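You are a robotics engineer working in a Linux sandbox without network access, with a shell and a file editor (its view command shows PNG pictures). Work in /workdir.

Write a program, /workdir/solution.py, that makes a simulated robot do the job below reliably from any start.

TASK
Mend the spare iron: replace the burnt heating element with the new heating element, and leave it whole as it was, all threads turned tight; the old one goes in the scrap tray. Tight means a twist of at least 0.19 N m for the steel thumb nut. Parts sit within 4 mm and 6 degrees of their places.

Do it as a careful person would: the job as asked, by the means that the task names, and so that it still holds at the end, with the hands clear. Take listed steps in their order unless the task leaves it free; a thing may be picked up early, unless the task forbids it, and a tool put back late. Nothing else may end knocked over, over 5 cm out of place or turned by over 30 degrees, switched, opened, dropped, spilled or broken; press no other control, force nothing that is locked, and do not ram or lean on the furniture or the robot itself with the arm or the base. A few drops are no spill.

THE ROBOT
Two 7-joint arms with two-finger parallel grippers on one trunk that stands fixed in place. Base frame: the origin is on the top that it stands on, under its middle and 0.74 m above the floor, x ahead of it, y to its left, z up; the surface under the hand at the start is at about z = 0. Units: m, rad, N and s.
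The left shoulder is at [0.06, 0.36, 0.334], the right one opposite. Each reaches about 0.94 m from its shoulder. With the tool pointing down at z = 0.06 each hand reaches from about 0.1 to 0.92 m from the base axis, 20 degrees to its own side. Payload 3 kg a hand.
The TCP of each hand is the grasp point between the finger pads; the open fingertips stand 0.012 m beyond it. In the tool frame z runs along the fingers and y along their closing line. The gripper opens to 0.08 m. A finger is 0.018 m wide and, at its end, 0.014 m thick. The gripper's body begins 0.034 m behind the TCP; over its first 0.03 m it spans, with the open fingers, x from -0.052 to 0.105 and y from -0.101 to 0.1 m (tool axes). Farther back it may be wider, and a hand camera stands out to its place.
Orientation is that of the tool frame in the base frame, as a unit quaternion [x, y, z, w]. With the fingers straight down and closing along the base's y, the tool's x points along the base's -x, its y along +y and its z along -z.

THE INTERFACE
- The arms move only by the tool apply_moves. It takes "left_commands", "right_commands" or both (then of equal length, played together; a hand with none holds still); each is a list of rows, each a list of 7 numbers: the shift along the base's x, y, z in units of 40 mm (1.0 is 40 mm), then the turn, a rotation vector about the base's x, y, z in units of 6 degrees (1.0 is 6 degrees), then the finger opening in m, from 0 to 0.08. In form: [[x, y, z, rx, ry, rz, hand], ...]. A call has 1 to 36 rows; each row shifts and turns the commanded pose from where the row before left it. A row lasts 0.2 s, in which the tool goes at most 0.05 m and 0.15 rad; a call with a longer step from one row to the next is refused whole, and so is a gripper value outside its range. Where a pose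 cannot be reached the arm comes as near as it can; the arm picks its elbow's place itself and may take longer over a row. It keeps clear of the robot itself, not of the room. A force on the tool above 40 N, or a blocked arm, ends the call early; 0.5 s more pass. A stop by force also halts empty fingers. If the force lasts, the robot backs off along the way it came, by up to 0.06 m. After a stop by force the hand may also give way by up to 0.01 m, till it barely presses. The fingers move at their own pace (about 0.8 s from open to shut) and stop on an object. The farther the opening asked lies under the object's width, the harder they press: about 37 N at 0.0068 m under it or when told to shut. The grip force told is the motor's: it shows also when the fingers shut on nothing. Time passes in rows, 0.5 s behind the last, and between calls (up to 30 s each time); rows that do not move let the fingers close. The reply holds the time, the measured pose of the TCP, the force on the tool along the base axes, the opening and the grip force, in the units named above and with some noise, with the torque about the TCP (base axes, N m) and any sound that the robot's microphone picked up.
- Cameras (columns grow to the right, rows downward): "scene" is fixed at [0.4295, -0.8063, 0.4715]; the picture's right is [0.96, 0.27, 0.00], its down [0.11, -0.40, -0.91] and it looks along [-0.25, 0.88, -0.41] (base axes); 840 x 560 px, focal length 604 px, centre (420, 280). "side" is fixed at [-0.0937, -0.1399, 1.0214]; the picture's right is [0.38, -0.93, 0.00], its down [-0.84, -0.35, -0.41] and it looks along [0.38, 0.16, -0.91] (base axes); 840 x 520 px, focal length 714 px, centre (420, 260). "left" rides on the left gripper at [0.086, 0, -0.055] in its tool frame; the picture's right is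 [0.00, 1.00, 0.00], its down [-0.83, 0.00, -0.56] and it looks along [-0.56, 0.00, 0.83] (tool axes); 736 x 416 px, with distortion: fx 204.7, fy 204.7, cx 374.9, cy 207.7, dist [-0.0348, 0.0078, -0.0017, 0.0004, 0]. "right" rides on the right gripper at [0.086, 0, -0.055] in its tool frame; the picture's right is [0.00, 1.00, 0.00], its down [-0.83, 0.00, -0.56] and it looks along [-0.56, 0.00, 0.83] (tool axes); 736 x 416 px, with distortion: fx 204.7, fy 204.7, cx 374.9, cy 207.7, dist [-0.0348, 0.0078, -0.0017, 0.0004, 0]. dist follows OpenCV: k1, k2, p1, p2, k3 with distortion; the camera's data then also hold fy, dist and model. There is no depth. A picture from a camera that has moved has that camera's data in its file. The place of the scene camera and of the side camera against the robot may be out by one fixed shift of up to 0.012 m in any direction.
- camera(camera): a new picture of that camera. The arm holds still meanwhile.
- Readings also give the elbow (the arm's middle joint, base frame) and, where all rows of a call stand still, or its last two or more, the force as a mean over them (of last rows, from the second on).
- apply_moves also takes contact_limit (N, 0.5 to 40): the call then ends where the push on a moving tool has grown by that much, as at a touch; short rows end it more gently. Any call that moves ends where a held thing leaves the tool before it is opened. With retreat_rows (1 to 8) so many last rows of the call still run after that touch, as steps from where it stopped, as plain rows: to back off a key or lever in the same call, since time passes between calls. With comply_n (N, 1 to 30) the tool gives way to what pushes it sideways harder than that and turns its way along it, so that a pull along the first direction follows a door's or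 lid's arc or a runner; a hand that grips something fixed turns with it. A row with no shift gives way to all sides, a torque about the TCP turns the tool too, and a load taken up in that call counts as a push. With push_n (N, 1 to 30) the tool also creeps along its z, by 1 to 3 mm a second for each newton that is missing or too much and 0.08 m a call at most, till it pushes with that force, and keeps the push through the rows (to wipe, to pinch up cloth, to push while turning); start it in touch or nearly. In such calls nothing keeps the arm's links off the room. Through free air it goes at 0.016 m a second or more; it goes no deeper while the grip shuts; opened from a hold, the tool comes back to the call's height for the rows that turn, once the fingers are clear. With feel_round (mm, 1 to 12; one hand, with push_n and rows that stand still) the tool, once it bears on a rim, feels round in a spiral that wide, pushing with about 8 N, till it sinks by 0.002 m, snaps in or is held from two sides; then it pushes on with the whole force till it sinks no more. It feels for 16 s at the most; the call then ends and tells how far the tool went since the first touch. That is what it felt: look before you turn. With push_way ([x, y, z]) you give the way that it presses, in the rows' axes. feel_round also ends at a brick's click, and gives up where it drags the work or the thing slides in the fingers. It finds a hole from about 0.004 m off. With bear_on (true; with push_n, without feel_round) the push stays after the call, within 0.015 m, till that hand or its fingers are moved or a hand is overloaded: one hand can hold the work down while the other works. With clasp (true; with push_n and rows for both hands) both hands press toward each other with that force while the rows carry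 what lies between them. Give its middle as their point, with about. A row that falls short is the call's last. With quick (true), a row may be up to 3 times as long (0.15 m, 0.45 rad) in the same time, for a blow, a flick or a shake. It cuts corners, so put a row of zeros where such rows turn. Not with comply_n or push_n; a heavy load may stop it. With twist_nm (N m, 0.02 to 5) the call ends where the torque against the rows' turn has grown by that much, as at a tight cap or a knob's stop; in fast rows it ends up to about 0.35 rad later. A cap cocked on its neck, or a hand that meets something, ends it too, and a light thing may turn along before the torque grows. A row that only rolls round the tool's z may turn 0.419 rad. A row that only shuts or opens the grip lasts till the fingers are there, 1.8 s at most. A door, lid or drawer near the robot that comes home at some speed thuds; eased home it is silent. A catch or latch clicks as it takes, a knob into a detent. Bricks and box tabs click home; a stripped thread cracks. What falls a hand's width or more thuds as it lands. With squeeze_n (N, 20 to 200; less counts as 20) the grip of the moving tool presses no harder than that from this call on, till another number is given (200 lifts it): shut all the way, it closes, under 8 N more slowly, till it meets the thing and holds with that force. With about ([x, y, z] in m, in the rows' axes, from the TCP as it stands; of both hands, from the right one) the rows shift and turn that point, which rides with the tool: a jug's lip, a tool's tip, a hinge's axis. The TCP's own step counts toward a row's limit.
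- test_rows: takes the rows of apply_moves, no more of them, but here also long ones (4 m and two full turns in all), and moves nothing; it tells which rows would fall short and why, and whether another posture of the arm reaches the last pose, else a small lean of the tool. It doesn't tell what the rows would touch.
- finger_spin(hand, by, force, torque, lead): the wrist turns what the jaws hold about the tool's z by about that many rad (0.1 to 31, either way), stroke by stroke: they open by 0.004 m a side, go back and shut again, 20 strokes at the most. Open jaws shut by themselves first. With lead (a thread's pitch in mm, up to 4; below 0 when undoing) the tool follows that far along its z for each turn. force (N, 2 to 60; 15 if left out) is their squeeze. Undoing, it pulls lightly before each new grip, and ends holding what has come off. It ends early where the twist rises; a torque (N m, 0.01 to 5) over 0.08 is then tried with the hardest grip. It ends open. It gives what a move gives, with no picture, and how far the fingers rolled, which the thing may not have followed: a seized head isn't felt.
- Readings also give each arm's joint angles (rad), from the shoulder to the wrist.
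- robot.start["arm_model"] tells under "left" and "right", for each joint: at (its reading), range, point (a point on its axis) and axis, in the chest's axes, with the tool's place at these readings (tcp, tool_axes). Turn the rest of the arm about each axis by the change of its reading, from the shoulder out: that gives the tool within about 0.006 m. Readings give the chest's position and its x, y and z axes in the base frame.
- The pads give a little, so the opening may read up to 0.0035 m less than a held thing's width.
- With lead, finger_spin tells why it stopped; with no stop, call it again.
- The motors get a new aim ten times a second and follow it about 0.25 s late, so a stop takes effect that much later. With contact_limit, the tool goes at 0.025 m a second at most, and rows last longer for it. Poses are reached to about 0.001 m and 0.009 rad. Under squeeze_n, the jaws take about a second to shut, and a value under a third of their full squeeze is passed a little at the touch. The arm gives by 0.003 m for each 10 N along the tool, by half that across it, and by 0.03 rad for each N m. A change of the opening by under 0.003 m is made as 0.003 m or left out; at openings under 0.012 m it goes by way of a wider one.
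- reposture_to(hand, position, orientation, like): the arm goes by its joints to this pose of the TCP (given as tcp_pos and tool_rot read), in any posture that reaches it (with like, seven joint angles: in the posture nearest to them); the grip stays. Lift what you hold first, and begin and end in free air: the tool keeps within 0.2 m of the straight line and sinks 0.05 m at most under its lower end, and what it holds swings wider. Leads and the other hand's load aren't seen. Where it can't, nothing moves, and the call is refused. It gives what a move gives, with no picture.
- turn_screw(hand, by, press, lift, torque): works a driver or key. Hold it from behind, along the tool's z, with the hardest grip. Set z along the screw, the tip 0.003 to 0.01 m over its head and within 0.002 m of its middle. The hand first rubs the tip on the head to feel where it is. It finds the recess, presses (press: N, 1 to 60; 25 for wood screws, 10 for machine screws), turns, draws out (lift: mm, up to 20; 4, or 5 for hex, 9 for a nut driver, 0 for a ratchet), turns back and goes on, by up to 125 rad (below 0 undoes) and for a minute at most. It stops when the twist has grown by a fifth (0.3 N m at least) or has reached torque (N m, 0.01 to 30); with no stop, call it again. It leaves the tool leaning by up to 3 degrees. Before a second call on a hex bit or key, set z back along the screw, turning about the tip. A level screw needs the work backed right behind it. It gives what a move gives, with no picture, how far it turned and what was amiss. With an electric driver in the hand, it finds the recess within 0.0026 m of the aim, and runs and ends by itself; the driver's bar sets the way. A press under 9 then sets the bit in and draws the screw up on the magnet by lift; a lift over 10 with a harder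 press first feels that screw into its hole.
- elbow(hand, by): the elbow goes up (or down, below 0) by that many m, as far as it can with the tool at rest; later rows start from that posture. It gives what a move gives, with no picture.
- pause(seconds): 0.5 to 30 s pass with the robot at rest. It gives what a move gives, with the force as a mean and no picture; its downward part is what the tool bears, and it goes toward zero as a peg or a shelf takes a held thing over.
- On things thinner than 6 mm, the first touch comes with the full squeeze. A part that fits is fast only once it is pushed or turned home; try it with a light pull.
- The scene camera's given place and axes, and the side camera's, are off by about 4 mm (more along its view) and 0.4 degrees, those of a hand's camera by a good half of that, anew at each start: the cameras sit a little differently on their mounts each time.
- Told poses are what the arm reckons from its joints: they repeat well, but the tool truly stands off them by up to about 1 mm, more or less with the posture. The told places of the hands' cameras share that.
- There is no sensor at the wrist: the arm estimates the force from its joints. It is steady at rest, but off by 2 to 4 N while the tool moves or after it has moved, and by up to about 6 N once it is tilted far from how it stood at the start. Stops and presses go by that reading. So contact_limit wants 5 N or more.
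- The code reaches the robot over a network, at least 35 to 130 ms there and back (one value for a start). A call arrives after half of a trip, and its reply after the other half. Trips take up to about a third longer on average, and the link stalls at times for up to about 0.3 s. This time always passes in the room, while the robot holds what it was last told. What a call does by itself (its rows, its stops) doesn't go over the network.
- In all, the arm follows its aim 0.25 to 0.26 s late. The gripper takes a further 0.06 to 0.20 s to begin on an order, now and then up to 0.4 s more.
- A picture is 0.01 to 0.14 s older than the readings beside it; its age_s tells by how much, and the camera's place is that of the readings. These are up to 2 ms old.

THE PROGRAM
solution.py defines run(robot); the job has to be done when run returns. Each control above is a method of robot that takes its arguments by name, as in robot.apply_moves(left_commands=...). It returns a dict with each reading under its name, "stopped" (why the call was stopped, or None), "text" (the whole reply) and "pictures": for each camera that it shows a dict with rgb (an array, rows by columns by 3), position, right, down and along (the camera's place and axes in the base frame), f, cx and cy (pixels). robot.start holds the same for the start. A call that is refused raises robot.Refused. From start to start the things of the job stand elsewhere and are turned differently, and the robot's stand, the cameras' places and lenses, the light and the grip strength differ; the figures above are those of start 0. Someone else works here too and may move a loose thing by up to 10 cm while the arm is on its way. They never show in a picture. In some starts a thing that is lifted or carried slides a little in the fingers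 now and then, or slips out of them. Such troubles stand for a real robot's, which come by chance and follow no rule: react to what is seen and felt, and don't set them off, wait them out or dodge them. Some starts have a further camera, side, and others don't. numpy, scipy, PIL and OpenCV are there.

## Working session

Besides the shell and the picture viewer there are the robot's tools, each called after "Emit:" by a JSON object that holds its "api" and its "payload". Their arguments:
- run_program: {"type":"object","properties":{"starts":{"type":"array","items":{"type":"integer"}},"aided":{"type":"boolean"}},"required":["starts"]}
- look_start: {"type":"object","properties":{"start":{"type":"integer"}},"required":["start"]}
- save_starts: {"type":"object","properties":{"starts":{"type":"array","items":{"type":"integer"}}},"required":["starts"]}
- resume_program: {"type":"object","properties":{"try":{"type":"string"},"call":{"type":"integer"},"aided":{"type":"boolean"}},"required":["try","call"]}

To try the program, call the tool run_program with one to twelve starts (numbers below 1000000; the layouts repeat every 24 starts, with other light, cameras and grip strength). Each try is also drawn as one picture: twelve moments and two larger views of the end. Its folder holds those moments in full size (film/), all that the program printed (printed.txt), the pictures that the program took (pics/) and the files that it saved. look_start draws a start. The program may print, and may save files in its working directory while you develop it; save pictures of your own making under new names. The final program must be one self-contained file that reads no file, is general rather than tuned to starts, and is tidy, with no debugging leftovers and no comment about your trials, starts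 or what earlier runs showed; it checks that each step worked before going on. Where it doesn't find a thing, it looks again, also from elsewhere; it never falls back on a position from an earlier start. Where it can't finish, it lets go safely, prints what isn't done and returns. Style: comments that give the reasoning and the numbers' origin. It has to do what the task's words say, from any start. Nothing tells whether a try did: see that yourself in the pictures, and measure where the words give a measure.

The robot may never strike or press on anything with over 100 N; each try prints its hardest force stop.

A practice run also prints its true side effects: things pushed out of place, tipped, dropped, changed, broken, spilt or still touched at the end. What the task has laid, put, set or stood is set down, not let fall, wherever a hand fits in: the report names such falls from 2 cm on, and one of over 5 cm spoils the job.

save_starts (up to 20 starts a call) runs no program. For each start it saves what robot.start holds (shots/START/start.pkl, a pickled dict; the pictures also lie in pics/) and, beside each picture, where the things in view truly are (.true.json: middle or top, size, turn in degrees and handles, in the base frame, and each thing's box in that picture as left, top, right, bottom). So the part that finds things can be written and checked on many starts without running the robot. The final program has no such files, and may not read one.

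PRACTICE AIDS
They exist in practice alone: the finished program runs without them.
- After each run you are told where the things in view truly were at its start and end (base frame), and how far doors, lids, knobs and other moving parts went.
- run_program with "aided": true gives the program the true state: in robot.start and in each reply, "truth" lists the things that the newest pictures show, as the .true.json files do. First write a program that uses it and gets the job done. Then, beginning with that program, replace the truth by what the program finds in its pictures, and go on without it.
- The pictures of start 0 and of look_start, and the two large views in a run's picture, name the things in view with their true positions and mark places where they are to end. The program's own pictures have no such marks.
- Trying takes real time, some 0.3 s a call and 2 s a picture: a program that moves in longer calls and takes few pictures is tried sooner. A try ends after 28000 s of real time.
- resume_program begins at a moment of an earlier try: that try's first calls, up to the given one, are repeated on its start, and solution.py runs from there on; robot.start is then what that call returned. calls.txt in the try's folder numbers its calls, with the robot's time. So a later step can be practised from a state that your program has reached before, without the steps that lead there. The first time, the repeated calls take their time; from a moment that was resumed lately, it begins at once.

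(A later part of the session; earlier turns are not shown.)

```bash
cd /workdir; wc -l src/*; ls dev; ls runs | tail -8
```

```text
   79 src/a_base.py
  110 src/b_shape.py
   99 src/c_parts.py
  216 src/d_see.py
  277 src/e_arm.py
  163 src/f_bench.py
  535 src/g_job.py
 1479 total
P.json
P2.json
a.jpg
a.png
b.jpg
build.sh
bundle.py
c.jpg
d.jpg
d1.txt
d2.txt
dry.py
dry2.py
e1.py
e10.py
e11.py
e12.py
e13.py
e2.py
e3.py
e4.py
e5.py
e6.py
e7.py
e8.py
e9.py
geo.py
kin.py
lib.py
m0.npy
m1.npy
m_scene0.jpg
m_scene1.jpg
m_side0.jpg
m_side1.jpg
map.py
mk.sh
mont.py
ortho.py
rep.py
s.sh
shelf.py
sum.py
swv.py
t1.py
t10.py
t11.py
t12.py
t13.py
t14.py
t15.py
t16.py
t17.py
t18.py
t19.py
t2.py
t20.py
t21.py
t22.py
t3.py
t4.py
t5.py
t6.py
t7.py
t8.py
t9.py
v.py
why.py
wrap.py
x1.py
xlib.py
023_start7
023_start9
024_start0
024_start1
024_start14
024_start6
024_start7
024_start9
```

```bash
cd /workdir; cat src/a_base.py src/b_shape.py src/c_parts.py
```

```text
import contextlib
import copy
import functools
import itertools

import cv2
import numpy as np
from scipy.spatial import ConvexHull
from scipy.spatial.transform import Rotation

UP = np.array([0.0, 0.0, 1.0])


class Trouble(Exception):
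    """A step did not work; the text says what was seen or felt."""


# ---------------------------------------------------------------------------
# Poses are 4 x 4 matrices. Lengths are in metres; angles that are written
# out are in degrees.
# ---------------------------------------------------------------------------

def pose_of(place=(0, 0, 0), rotvec=(0, 0, 0)):
    pose = np.eye(4)
    pose[:3, :3] = cv2.Rodrigues(np.asarray(rotvec, float))[0]
    pose[:3, 3] = place
    return pose


def shift(x=0.0, y=0.0, z=0.0):
    return pose_of((x, y, z))


def turn(x=0.0, y=0.0, z=0.0):
    return pose_of(rotvec=np.radians([x, y, z]))


def inverse(pose):
    return np.linalg.inv(pose)


def carry(pose, points):
    return np.asarray(points, float) @ pose[:3, :3].T + pose[:3, 3]


def rotvec_of(matrix):
    return Rotation.from_matrix(matrix[:3, :3]).as_rotvec()


def yaw_of(pose):
    return np.degrees(np.arctan2(pose[1, 0], pose[0, 0]))


def tilt_of(pose):
    return np.degrees(np.arccos(np.clip(pose[2, 2], -1, 1)))


def nudged(pose, step, about):
    """The pose shifted by step[:3] and turned by step[3:] about a point."""
    return pose_of(about + step[:3], step[3:]) @ pose_of(-about) @ pose


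def pose_gap(start, end):
    """The shift and the turn, in the base's axes, from one pose to another."""
    return np.r_[end[:3, 3] - start[:3, 3], rotvec_of(end[:3, :3] @ start[:3, :3].T)]


def at_height(pose, z):
    return shift(z=z - pose[2, 3]) @ pose


def unit(vectors):
    return vectors / np.maximum(np.linalg.norm(vectors, axis=-1, keepdims=True), 1e-12)


def dot(a, b):
    return np.sum(a * b, axis=-1)


# ---------------------------------------------------------------------------
# Shapes. A thing is a few convex lumps and flat marks. The same lumps give
# the edges to look for, tell what hides what, and keep the hand clear.
# ---------------------------------------------------------------------------

# What an edge looks like when it is crossed from the inside out.
ANY, DARK, BRIGHT, RED, BRASS, UNSEEN = range(6)


def box(xs, ys, zs):
    return np.array([(x, y, z) for x in xs for y in ys for z in zs], float)


def ring(x, y, z, rx, ry=None, power=2.0, count=24):
    """A level circle or ellipse; a power over 2 makes it squarer."""
    angle = np.arange(count) * 2 * np.pi / count
    c, s = (np.sign(v) * np.abs(v) ** (2 / power) for v in (np.cos(angle), np.sin(angle)))
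    return np.column_stack([x + rx * c, y + (ry or rx) * s, np.full(count, z)])


def drum(x, y, zs, radius):
    return np.vstack([ring(x, y, z, radius) for z in zs])


def rod(start, end, radius):
    """A round bar between two points of the same height."""
    side = np.cross(UP, unit(np.subtract(end, start)))
    angle = np.arange(12)[:, None] * np.pi / 6
    section = radius * (np.cos(angle) * side + np.sin(angle) * UP)
    return np.vstack([section + start, section + end])


class Shape:
    """lumps: (points, look of the outline, look of the sharp edges).
    marks: (closed curve, the way its face points, look)."""

    def __init__(self, lumps, marks=(), spacing=0.003):
        self.planes, self.corners, edges = [], [], []
        for points, outline, crease in lumps:
            hull = ConvexHull(points)
            self.planes.append(np.unique(hull.equations.round(7), axis=0))
            self.corners.append(points[hull.vertices])
            for face, others in enumerate(hull.neighbors):
                for k, other in enumerate(others):
                    n1, n2 = hull.equations[[face, other], :3]
                    if face < other and n1 @ n2 < 0.99999:
                        a, b = points[np.delete(hull.simplices[face], k)]
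                        edges.append((a, b, n1, n2, n1 + n2, outline,
                                      crease if n1 @ n2 < 0.6 else UNSEEN))
        for curve, face, look in marks:
            for a, b in zip(curve, np.roll(curve, -1, axis=0)):
                edges.append((a, b, face, face, (a + b) / 2 - curve.mean(axis=0), look, look))
        a, b, n1, n2, out, outline, crease = map(np.array, zip(*edges))
        length = np.linalg.norm(b - a, axis=1)
        count = np.ceil(length / spacing).astype(int)
        edge = np.repeat(np.arange(len(a)), count)
        share = np.concatenate([(np.arange(n) + 0.5) / n for n in count])
        self.points = a[edge] + share[:, None] * (b - a)[edge]
        self.along, self.length = unit(b - a)[edge], (length / count)[edge]
        self.n1, self.n2, self.out = n1[edge], n2[edge], out[edge]
        # Where two lumps join there is no edge to see.
        inward = 0.0005 * (self.n1 - self.n2)
        joint = np.minimum(self.distance(self.points + inward), self.distance(self.points - inward)) < -1e-5
        self.outline, self.crease = (np.where(joint, UNSEEN, look[edge]) for look in (outline, crease))
        self.vertices = np.vstack(self.corners)
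        self.middle = (self.vertices.min(axis=0) + self.vertices.max(axis=0)) / 2
        self.radius = np.linalg.norm(self.vertices - self.middle, axis=1).max()
        # For clearance: the corners and edges, thinned to a point a centimetre.
        probes = np.vstack([self.vertices, self.points])
        self.probes = probes[np.unique(np.round(probes / 0.01), axis=0, return_index=True)[1]]

    def distance(self, points):
        """A lower bound of each point's distance from the shape."""
        return np.min([(points @ p[:, :3].T + p[:, 3]).max(axis=-1) for p in self.planes], axis=0)

    def hides(self, eye, points):
        """Whether the line of sight to each point runs through a lump."""
        hidden = np.zeros(len(points), bool)
        for p in self.planes:
            # Lumps are shrunk by 0.3 mm, so that none hides its own edges.
            gap = p[:, :3] @ eye + p[:, 3] + 0.0003
            rate = (points - eye) @ p[:, :3].T + 1e-12
            cross = -gap / rate
            enter = np.where(rate < 0, cross, 0).max(axis=1).clip(0)
            leave = np.where(rate > 0, cross, 1).min(axis=1).clip(None, 1)
            hidden |= enter < leave
        return hidden


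class Thing:
    """A shape at a pose. slack: how far the pose may be off along and about
    x, y and z. After a fit, seen is the length in pixels of its edges that
    were in view, and match the share of them that the pictures bear out."""

    def __init__(self, shape, pose, slack=None, pivot=None):
        self.shape, self.pose, self.slack, self.pivot = shape, pose, slack, pivot
        self.seen = self.match = 0.0

    @property
    def middle(self):
        return carry(self.pose, self.shape.middle)

    def distance(self, points):
        return self.shape.distance(carry(inverse(self.pose), points))

    def hides(self, eye, points):
        back = inverse(self.pose)
        return self.shape.hides(carry(back, eye), carry(back, points))


# ---------------------------------------------------------------------------
# The things of the job, with their measured sizes. The iron's parts are drawn
# where they sit in the whole iron: the origin is on the bench under the
# middle of its mat, and the nose points along -y.
# ---------------------------------------------------------------------------

STUDS = (0.058, -0.0396)     # y of the rear and of the front stud
STUD_TOP = 0.141


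def outline(ys, halves, z):
    """The iron's plan at height z, from half widths along y, given in mm."""
    return np.array([(side * half, y, z) for y, half in zip(ys, halves) for side in (-1, 1)]) / 1000


def sole_shape():
    plate = ((-111, -100, -80, -60, -40, -20, 0, 25, 50, 80, 110.6),
             (0.5, 12.3, 28.8, 41, 49.5, 55.4, 58.8, 59.7, 59.4, 55.1, 47.1))
    rib = ((-58, -38, 0, 77), (3, 17, 25, 25))
    lumps = [(np.vstack([outline(*plate, 16.5), outline(*plate, 17.8)]), BRIGHT, UNSEEN),
             (np.vstack([outline(*rib, 18), outline(*rib, 27)]), UNSEEN, UNSEEN)]
    return Shape(lumps + [(drum(0, y, (0.027, STUD_TOP), 0.0029), ANY, UNSEEN) for y in STUDS])


def element_shape():
    """A tube bent round the sole's rib, with a terminal block across its ends."""
    bends = [(0.032, 0.082), (0.032, 0.0), (0.0234, -0.04), (0.008, -0.064)]
    bends += [(-x, y) for x, y in bends[::-1]]
    tube = [rod((*a, 0.0228), (*b, 0.0228), 0.0045) for a, b in zip(bends, bends[1:])]
    block = box((-0.0342, 0.0342), (0.0803, 0.0948), (0.018, 0.042))
    terminals = [(ring(x, 0.0876, 0.042, 0.003, count=12), UP, ANY) for x in (-0.022, 0.022)]
    return Shape([(block, ANY, ANY)] + [(piece, ANY, UNSEEN) for piece in tube], terminals)


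def cover_shape():
    """A shell with a bevelled top, two holes and a black knob with a white ring."""
    ys = np.array([-102, -85, -60, -40, -20, 0, 25, 50, 80, 110.4])
    halves = np.array([0.5, 17.3, 34.3, 43.5, 49.9, 54.2, 55.8, 55.3, 50.8, 43.3])
    shell = np.vstack([outline(ys, halves, 18), outline(0.975 * ys - 0.6, 0.978 * halves, 49.6),
                       outline(0.947 * ys + 1.4, 0.929 * halves, 52)])
    foot = ring(0, 0.009, 0.0521, 0.016)
    knob = np.vstack([foot, ring(0, 0.009, 0.0706, 0.0147)])
    marks = [(ring(0, y, 0.052, 0.004, count=12), UP, ANY) for y in STUDS]
    marks += [(foot, UP, DARK), (ring(0, 0.009, 0.0706, 0.0104), UP, BRIGHT),
              (ring(0, 0.009, 0.0706, 0.0091), UP, DARK)]
    return Shape([(shell, ANY, UNSEEN), (knob, DARK, UNSEEN)], marks)


def handle_shape():
    """Two bored posts with flared feet, an oval bar between them, a red lamp."""
    lumps = []
    for y, foot in zip(STUDS, (0.0289, 0.0189)):
        sections = [ring(0, y, *size, power=3.2) for size in (
            (0.052, foot, 0.0186), (0.085, 0.0157, 0.0147), (0.112, 0.0161, 0.0159), (0.126, 0.0146, 0.0146))]
        lumps += [np.vstack(sections[:2]), np.vstack(sections[1:])]
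    bar = [ring(0, 0.1104, y, 0.0157 * k, 0.0114 * k, power=2.4)[:, [0, 2, 1]]
           for y, k in ((-0.032, 0.87), (-0.01, 0.97), (0.009, 1), (0.028, 0.97), (0.05, 0.87))]
    lamp = box((-0.0192, -0.014), (-0.047, -0.0307), (0.1045, 0.1176))
    bores = [(ring(0, y, 0.126, 0.0042, count=12), UP, DARK) for y in STUDS]
    return Shape([(lump, DARK, UNSEEN) for lump in lumps + [np.vstack(bar)]] + [(lamp, RED, UNSEEN)], bores)


def nut_shape():
    """A fluted head on a collar, drawn about its own axis at the height of its seat."""
    head = np.vstack([ring(0, 0, 0.1318, 0.0128), ring(0, 0, 0.143, 0.0118)])
    bore = [(ring(0, 0, z, 0.0032, count=12), face, DARK) for z, face in ((0.143, UP), (0.126, -UP))]
    return Shape([(head, ANY, ANY), (drum(0, 0, (0.126, 0.133), 0.0092), ANY, ANY)], bore, spacing=0.0015)


SOLE, ELEMENT, COVER, HANDLE, NUT = sole_shape(), element_shape(), cover_shape(), handle_shape(), nut_shape()
# The mat's edges are rounded, so it looks a little less than 155 x 260 x 8 mm.
MAT = Shape([(box((-0.0771, 0.0771), (-0.1294, 0.1294), (0.0017, 0.0068)), DARK, UNSEEN)])
TRAY = Shape([(np.vstack([box((-0.063, 0.063), (-0.107, 0.107), (0.0,)),
                          box((-0.065, 0.065), (-0.11, 0.11), (0.029,))]), RED, UNSEEN)], spacing=0.006)
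# An A3 sheet that leans back at 59 degrees, and the prop behind it.
LEAFLET = Shape([(np.array([(x, y, z) for y in (-0.21, 0.21) for x, z in corners]), look, UNSEEN)
                 for corners, look in ((((-0.0965, 0.005), (0.061, 0.262), (0.063, 0.261)), BRIGHT),
                                       (((-0.09, 0.0), (0.061, 0.25), (0.0965, 0.0)), UNSEEN))], spacing=0.008)


def gripper(opening):
    """The lumps of the hand in its tool frame; the last five show in its camera."""
    lumps = [box((-0.052, -0.026), (-0.018, 0.018), (-0.08, -0.044)),     # plug box
             box((0.026, 0.105), (-0.014, 0.014), (-0.09, -0.043)),       # camera
             drum(0, 0, (-0.26, -0.105), 0.05),                           # wrist
             box((-0.026, 0.026), (-0.101, 0.101), (-0.105, -0.034))]     # body
    for side in (-1, 1):
        pad = opening / 2 + np.array([0.0, 0.004, 0.014, 0.016, 0.036])
        lumps.append(box((-0.009, 0.009), side * pad[[0, 2]], (-0.004, 0.014)))
        lumps.append(np.vstack([box((-0.009, 0.009), side * pad[[1, 3]], (-0.002,)),
                                box((-0.014, 0.014), side * pad[[2, 4]], (-0.034,))]))
    return lumps


def solid(*lumps):
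    """A shape that is only kept clear of, not looked for."""
    return Shape([(lump, UNSEEN, UNSEEN) for lump in lumps], spacing=0.01)
```

```bash
cd /workdir; cat src/d_see.py
```

```text
# ---------------------------------------------------------------------------
# Seeing. A thing is found by laying its edges over the pictures: a coarse
# search over place and yaw, then a least-squares fit to the nearest edges.
# ---------------------------------------------------------------------------

# Slack of a thing that lies flat on something of known height.
FLAT = np.r_[0.05, 0.05, 0.0002, np.radians([0.1, 0.1, 20])]
# The stated error of a hand camera on its mount, with some room to spare.
MOUNT = np.r_[0.003, 0.003, 0.004, np.radians([0.5, 0.5, 0.5])]
# The colour whose fall marks each look, as weights of red, green, blue.
HUES = np.array([[0, 0, 0], [-1, -1, -1], [1, 1, 1], [3, -3, 0], [1.5, 1.5, -3]]) / 3
# Contrast is taken as a share of the brightness, so that it is the same in
# shade; BLACK is added to that, or the grain of dark things would count.
BLACK = 25
FAINT = 0.02      # contrast per pixel that just stands clear of the grain


class View:
    """A hand camera's picture. mount is that camera's error on its mount,
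    shared by all its views; hand is the gripper, which hides part of it."""

    def __init__(self, picture, mount, hand):
        self.told = np.eye(4)
        self.told[:3] = np.column_stack([picture[k] for k in ("right", "down", "along", "position")])
        self.mount, self.hand = mount, hand
        self.focal = np.array([picture["f"], picture.get("fy", picture["f"])])
        self.centre = np.array([picture["cx"], picture["cy"]])
        self.lens = picture.get("dist", np.zeros(5))
        self.colour = cv2.GaussianBlur(picture["rgb"].astype(np.float32), (0, 0), 0.6)
        self.size = np.array(self.colour.shape[1::-1])
        self.fields = {}

    @property
    def pose(self):
        return self.told @ pose_of(self.mount[:3], self.mount[3:])

    def from_tool(self):
        """The same view in the tool frame, for what the hand holds."""
        view = copy.copy(self)
        view.told, view.hand = inverse(self.hand.pose) @ self.told, Thing(self.hand.shape, np.eye(4))
        return view

    def project(self, points):
        """Pixels of points; what is out of view comes out negative."""
        x, y, z = np.moveaxis(carry(inverse(self.pose), points), -1, 0)
        x, y = x / np.maximum(z, 0.005), y / np.maximum(z, 0.005)
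        k1, k2, p1, p2, k3 = self.lens
        r2 = x * x + y * y
        grow = 1 + r2 * (k1 + r2 * (k2 + r2 * k3))
        bent = np.stack([x * grow + 2 * p1 * x * y + p2 * (r2 + 2 * x * x),
                         y * grow + 2 * p2 * x * y + p1 * (r2 + 2 * y * y)], axis=-1)
        pixels = bent * self.focal + self.centre
        inside = (z > 0.005) & (r2 < 6) & np.all((pixels > 3) & (pixels < self.size - 4), axis=-1)
        return np.where(inside[..., None], pixels, -1e3)

    def looks(self, thing):
        """What each point of a thing's edges looks like from here."""
        shape = thing.shape
        sight = carry(inverse(thing.pose), self.pose[:3, 3]) - shape.points
        front1, front2 = dot(sight, shape.n1) > 0, dot(sight, shape.n2) > 0
        return np.where(front1 != front2, shape.outline, np.where(front1, shape.crease, UNSEEN))

    def edges(self, thing, others=()):
        """The points of a thing's edges that can be seen: place, pixel,
        outward way in the picture, look, and length in pixels."""
        shape, eye, look = thing.shape, self.pose[:3, 3], self.looks(thing)
        pick = np.flatnonzero(look != UNSEEN)
        pick = pick[self.project(carry(thing.pose, shape.points[pick]))[:, 0] > 0]
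        for cover in (self.hand, thing, *others):
            pick = pick[~cover.hides(eye, carry(thing.pose, shape.points[pick]))]
        points = carry(thing.pose, shape.points[pick])
        pixels = self.project(points)
        along, out = (self.project(points + 1e-5 * way[pick] @ thing.pose[:3, :3].T) - pixels
                      for way in (shape.along, unit(shape.out)))
        normal = unit(along[:, ::-1] * [1, -1])
        normal *= np.where(dot(normal, out) < 0, -1, 1)[:, None]
        length = np.linalg.norm(along, axis=1) * 1e5 * shape.length[pick]
        return points, pixels, normal, look[pick], np.minimum(length, 4)

    def nearest_edges(self, pixels, normal, look, reach):
        """How far out the best edge within reach lies, and its strength."""
        steps = np.arange(-2 * reach - 2, 2 * reach + 3) / 2
        profile = 0
        for aside in (-1, 0, 1):
            grid = (pixels + aside * normal[:, ::-1] * [1, -1])[:, None] + steps[:, None] * normal[:, None]
            profile += cv2.remap(self.colour, grid.astype(np.float32), None, cv2.INTER_CUBIC,
                                 borderMode=cv2.BORDER_REPLICATE) / 3
        fall = profile[:, :-2] - profile[:, 2:]
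        strength = np.where((look == ANY)[:, None], np.sqrt(np.mean(fall ** 2, axis=2)),
                            dot(fall, HUES[look][:, None]))
        before, here, after = strength[:, :-2], strength[:, 1:-1], strength[:, 2:]
        peak = np.where((here >= before) & (here > after), here, 0).clip(0)
        peak /= profile[:, 2:-2].mean(axis=2) + BLACK
        # Of two edges, the nearer wins unless it is much the weaker.
        best = np.argmax(np.sqrt(peak) * np.exp(-0.7 * (steps[2:-2] / reach) ** 2), axis=1)
        a, b, c, peak = (v[np.arange(len(best)), best] for v in (before, here, after, peak))
        between = np.clip(0.5 * (a - c) / np.minimum(a - 2 * b + c, -1e-9), -0.5, 0.5)
        return steps[2:-2][best] + between / 2, peak

    def field(self, blur):
        """Edge directions at twice their angle, so that light-to-dark and
        dark-to-light agree and clutter cancels; blurred for a coarse search."""
        if blur not in self.fields:
            level = np.log(self.colour + BLACK)
            gx, gy = (cv2.Sobel(level, cv2.CV_32F, *d, scale=1 / 8) for d in ((1, 0), (0, 1)))
            field = np.dstack([np.mean(gx * gx - gy * gy, axis=2), np.mean(2 * gx * gy, axis=2)])
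            field /= np.mean(gx * gx + gy * gy, axis=2, keepdims=True) + FAINT ** 2
            self.fields[blur] = cv2.GaussianBlur(field, (0, 0), blur)
        return self.fields[blur]

    def agreement(self, thing, offsets, blur):
        """How well a thing's edges lie along those of the picture, for each
        of many shifts. Seventy points tell enough, and keep it quick."""
        shape = thing.shape
        pick = np.flatnonzero(self.looks(thing) != UNSEEN)
        pick = pick[~thing.hides(self.pose[:3, 3], carry(thing.pose, shape.points[pick]))]
        if not len(pick):
            return np.zeros(len(offsets))
        run = np.cumsum(shape.length[pick])
        pick = pick[np.searchsorted(run, (np.arange(70) + 0.5) / 70 * run[-1])]
        points = carry(thing.pose, shape.points[pick]) + offsets[:, None]
        pixels = self.project(points)
        x, y = np.moveaxis(self.project(points + 1e-4 * shape.along[pick] @ thing.pose[:3, :3].T) - pixels, -1, 0)
        field = cv2.remap(self.field(blur), pixels.astype(np.float32), None, cv2.INTER_NEAREST)
        return np.mean((field[..., 0] * (y * y - x * x) - field[..., 1] * 2 * x * y) / (x * x + y * y + 1e-12), axis=1)


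def fit(views, things, others=(), reaches=(6, 4, 3, 2, 2), mount=False):
    """Moves things, within their slack, onto the edges in the views, and
    sets their match. With mount, the camera's error is found as well."""
    slack = np.concatenate([t.slack for t in things] + [MOUNT])
    pivots = [t.middle if t.pivot is None else t.pivot for t in things]
    moved = np.concatenate([np.zeros(6 * len(things)), views[0].mount])
    free = slice(None) if mount else slice(-6)
    for reach in reaches:
        rows, offsets, weights, owners, lengths = [], [], [], [], []
        for view in views:
            camera = view.pose
            for k, thing in enumerate(things):
                rest = [t for t in (*things, *others) if t is not thing]
                points, pixels, normal, look, length = view.edges(thing, rest)
                if not len(points):
                    continue
                offset, strength = view.nearest_edges(pixels, normal, look, reach)
                # Pixels outward for each metre that a point moves.
                pull = np.column_stack([dot(view.project(points + 1e-5 * way) - pixels, normal)
                                        for way in np.eye(3)]) * 1e5
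                pull[np.abs(pull).max(axis=1) > 1e5] = 0
                row = np.zeros((len(points), len(slack)))
                row[:, 6 * k:6 * k + 6] = np.hstack([pull, np.cross(points - pivots[k], pull)])
                row[:, -6:-3] = -pull @ camera[:3, :3]
                row[:, -3:] = -np.cross(points - camera[:3, 3], pull) @ camera[:3, :3]
                rows.append(row[:, free])
                offsets.append(offset)
                weights.append(strength ** 4 / (strength ** 4 + FAINT ** 4))
                lengths.append(length)
                owners.append(np.full(len(points), k))
        if not rows:
            for thing in things:
                thing.seen = thing.match = 0.0
            return
        rows, offsets, weights, owners, lengths = map(
            np.concatenate, (rows, offsets, weights, owners, lengths))
        miss = offsets
        for scale in (1.0, 0.5, 0.3, 0.25):
            # Edges that disagree with the rest lose their say. Eight pixels
            # of edge count as one measure that is good to a pixel.
            say = weights * lengths / 8 / (1 + (miss / (scale * reach)) ** 2) ** 2
            step = np.linalg.solve((rows.T * say) @ rows + np.diag(slack[free] ** -2.0),
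                                   rows.T @ (say * offsets) - (moved / slack ** 2)[free])
            miss = offsets - rows @ step
        moved[free] += step
        if mount:
            views[0].mount[:] = moved[-6:]
        for k, thing in enumerate(things):
            thing.pose = nudged(thing.pose, step[6 * k:6 * k + 6], pivots[k])
            own = lengths * (owners == k)
            thing.seen = own.sum()
            thing.match = np.sum(own * weights * np.exp(-(miss / 1.2) ** 2)) / (own.sum() + 10)


def spun(thing, most=180):
    """Copies of a thing turned about the upright, so finely that its ends
    move by 9 mm from one to the next; the thing as it is comes first."""
    step = 0.009 / thing.shape.radius
    count = int(np.radians(most) / step)
    return [Thing(thing.shape, nudged(thing.pose, np.r_[0, 0, 0, k * step * UP], thing.middle), thing.slack)
            for k in sorted(range(-count, count + 1), key=abs)]


def search(views, guesses, span, others=(), plane=np.eye(3)[:2], tries=5):
    """The best fit among the guesses (things), each tried at all places
    within span in a plane. The first guess is also fitted as it stands."""
    first = guesses[0]
    step = np.clip(min(span / 8, first.shape.radius / 6), 0.001, 0.007)
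    steps = np.arange(-int(span / step), int(span / step) + 1) * step
    grid = np.stack(np.meshgrid(steps, steps), axis=-1).reshape(-1, 2)
    offsets = grid[np.linalg.norm(grid, axis=1) <= span] @ plane
    scores = 0
    for view in views:
        blur = np.clip(0.6 * step * view.focal[0] / np.linalg.norm(first.middle - view.pose[:3, 3]), 1, 5)
        scores = scores + np.array([view.agreement(guess, offsets, round(2 * blur) / 2) for guess in guesses])
    best = np.unravel_index(np.argsort(-scores, axis=None)[:400], scores.shape)
    # Where a twin is known to lie, a fit would only find that.
    found, places = [], [carry(twin.pose, twin.shape.probes) for twin in others if twin.shape is first.shape]
    for guess, offset in [(first, np.zeros(3))] + [(guesses[g], offsets[o]) for g, o in zip(*best)]:
        thing = Thing(guess.shape, pose_of(offset) @ guess.pose, guess.slack, guess.pivot)
        place = carry(thing.pose, thing.shape.probes)
        if all(np.linalg.norm(place - other, axis=1).max() > 0.12 * thing.shape.radius + 0.002 for other in places):
            fit(views, [thing], others)
            found.append(thing)
            places.append(place)
            if len(found) > tries:
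                break
    # A fit that is half out of view matches more easily, so it counts for less.
    return max(found, key=lambda thing: thing.match * thing.seen ** 0.3)
```

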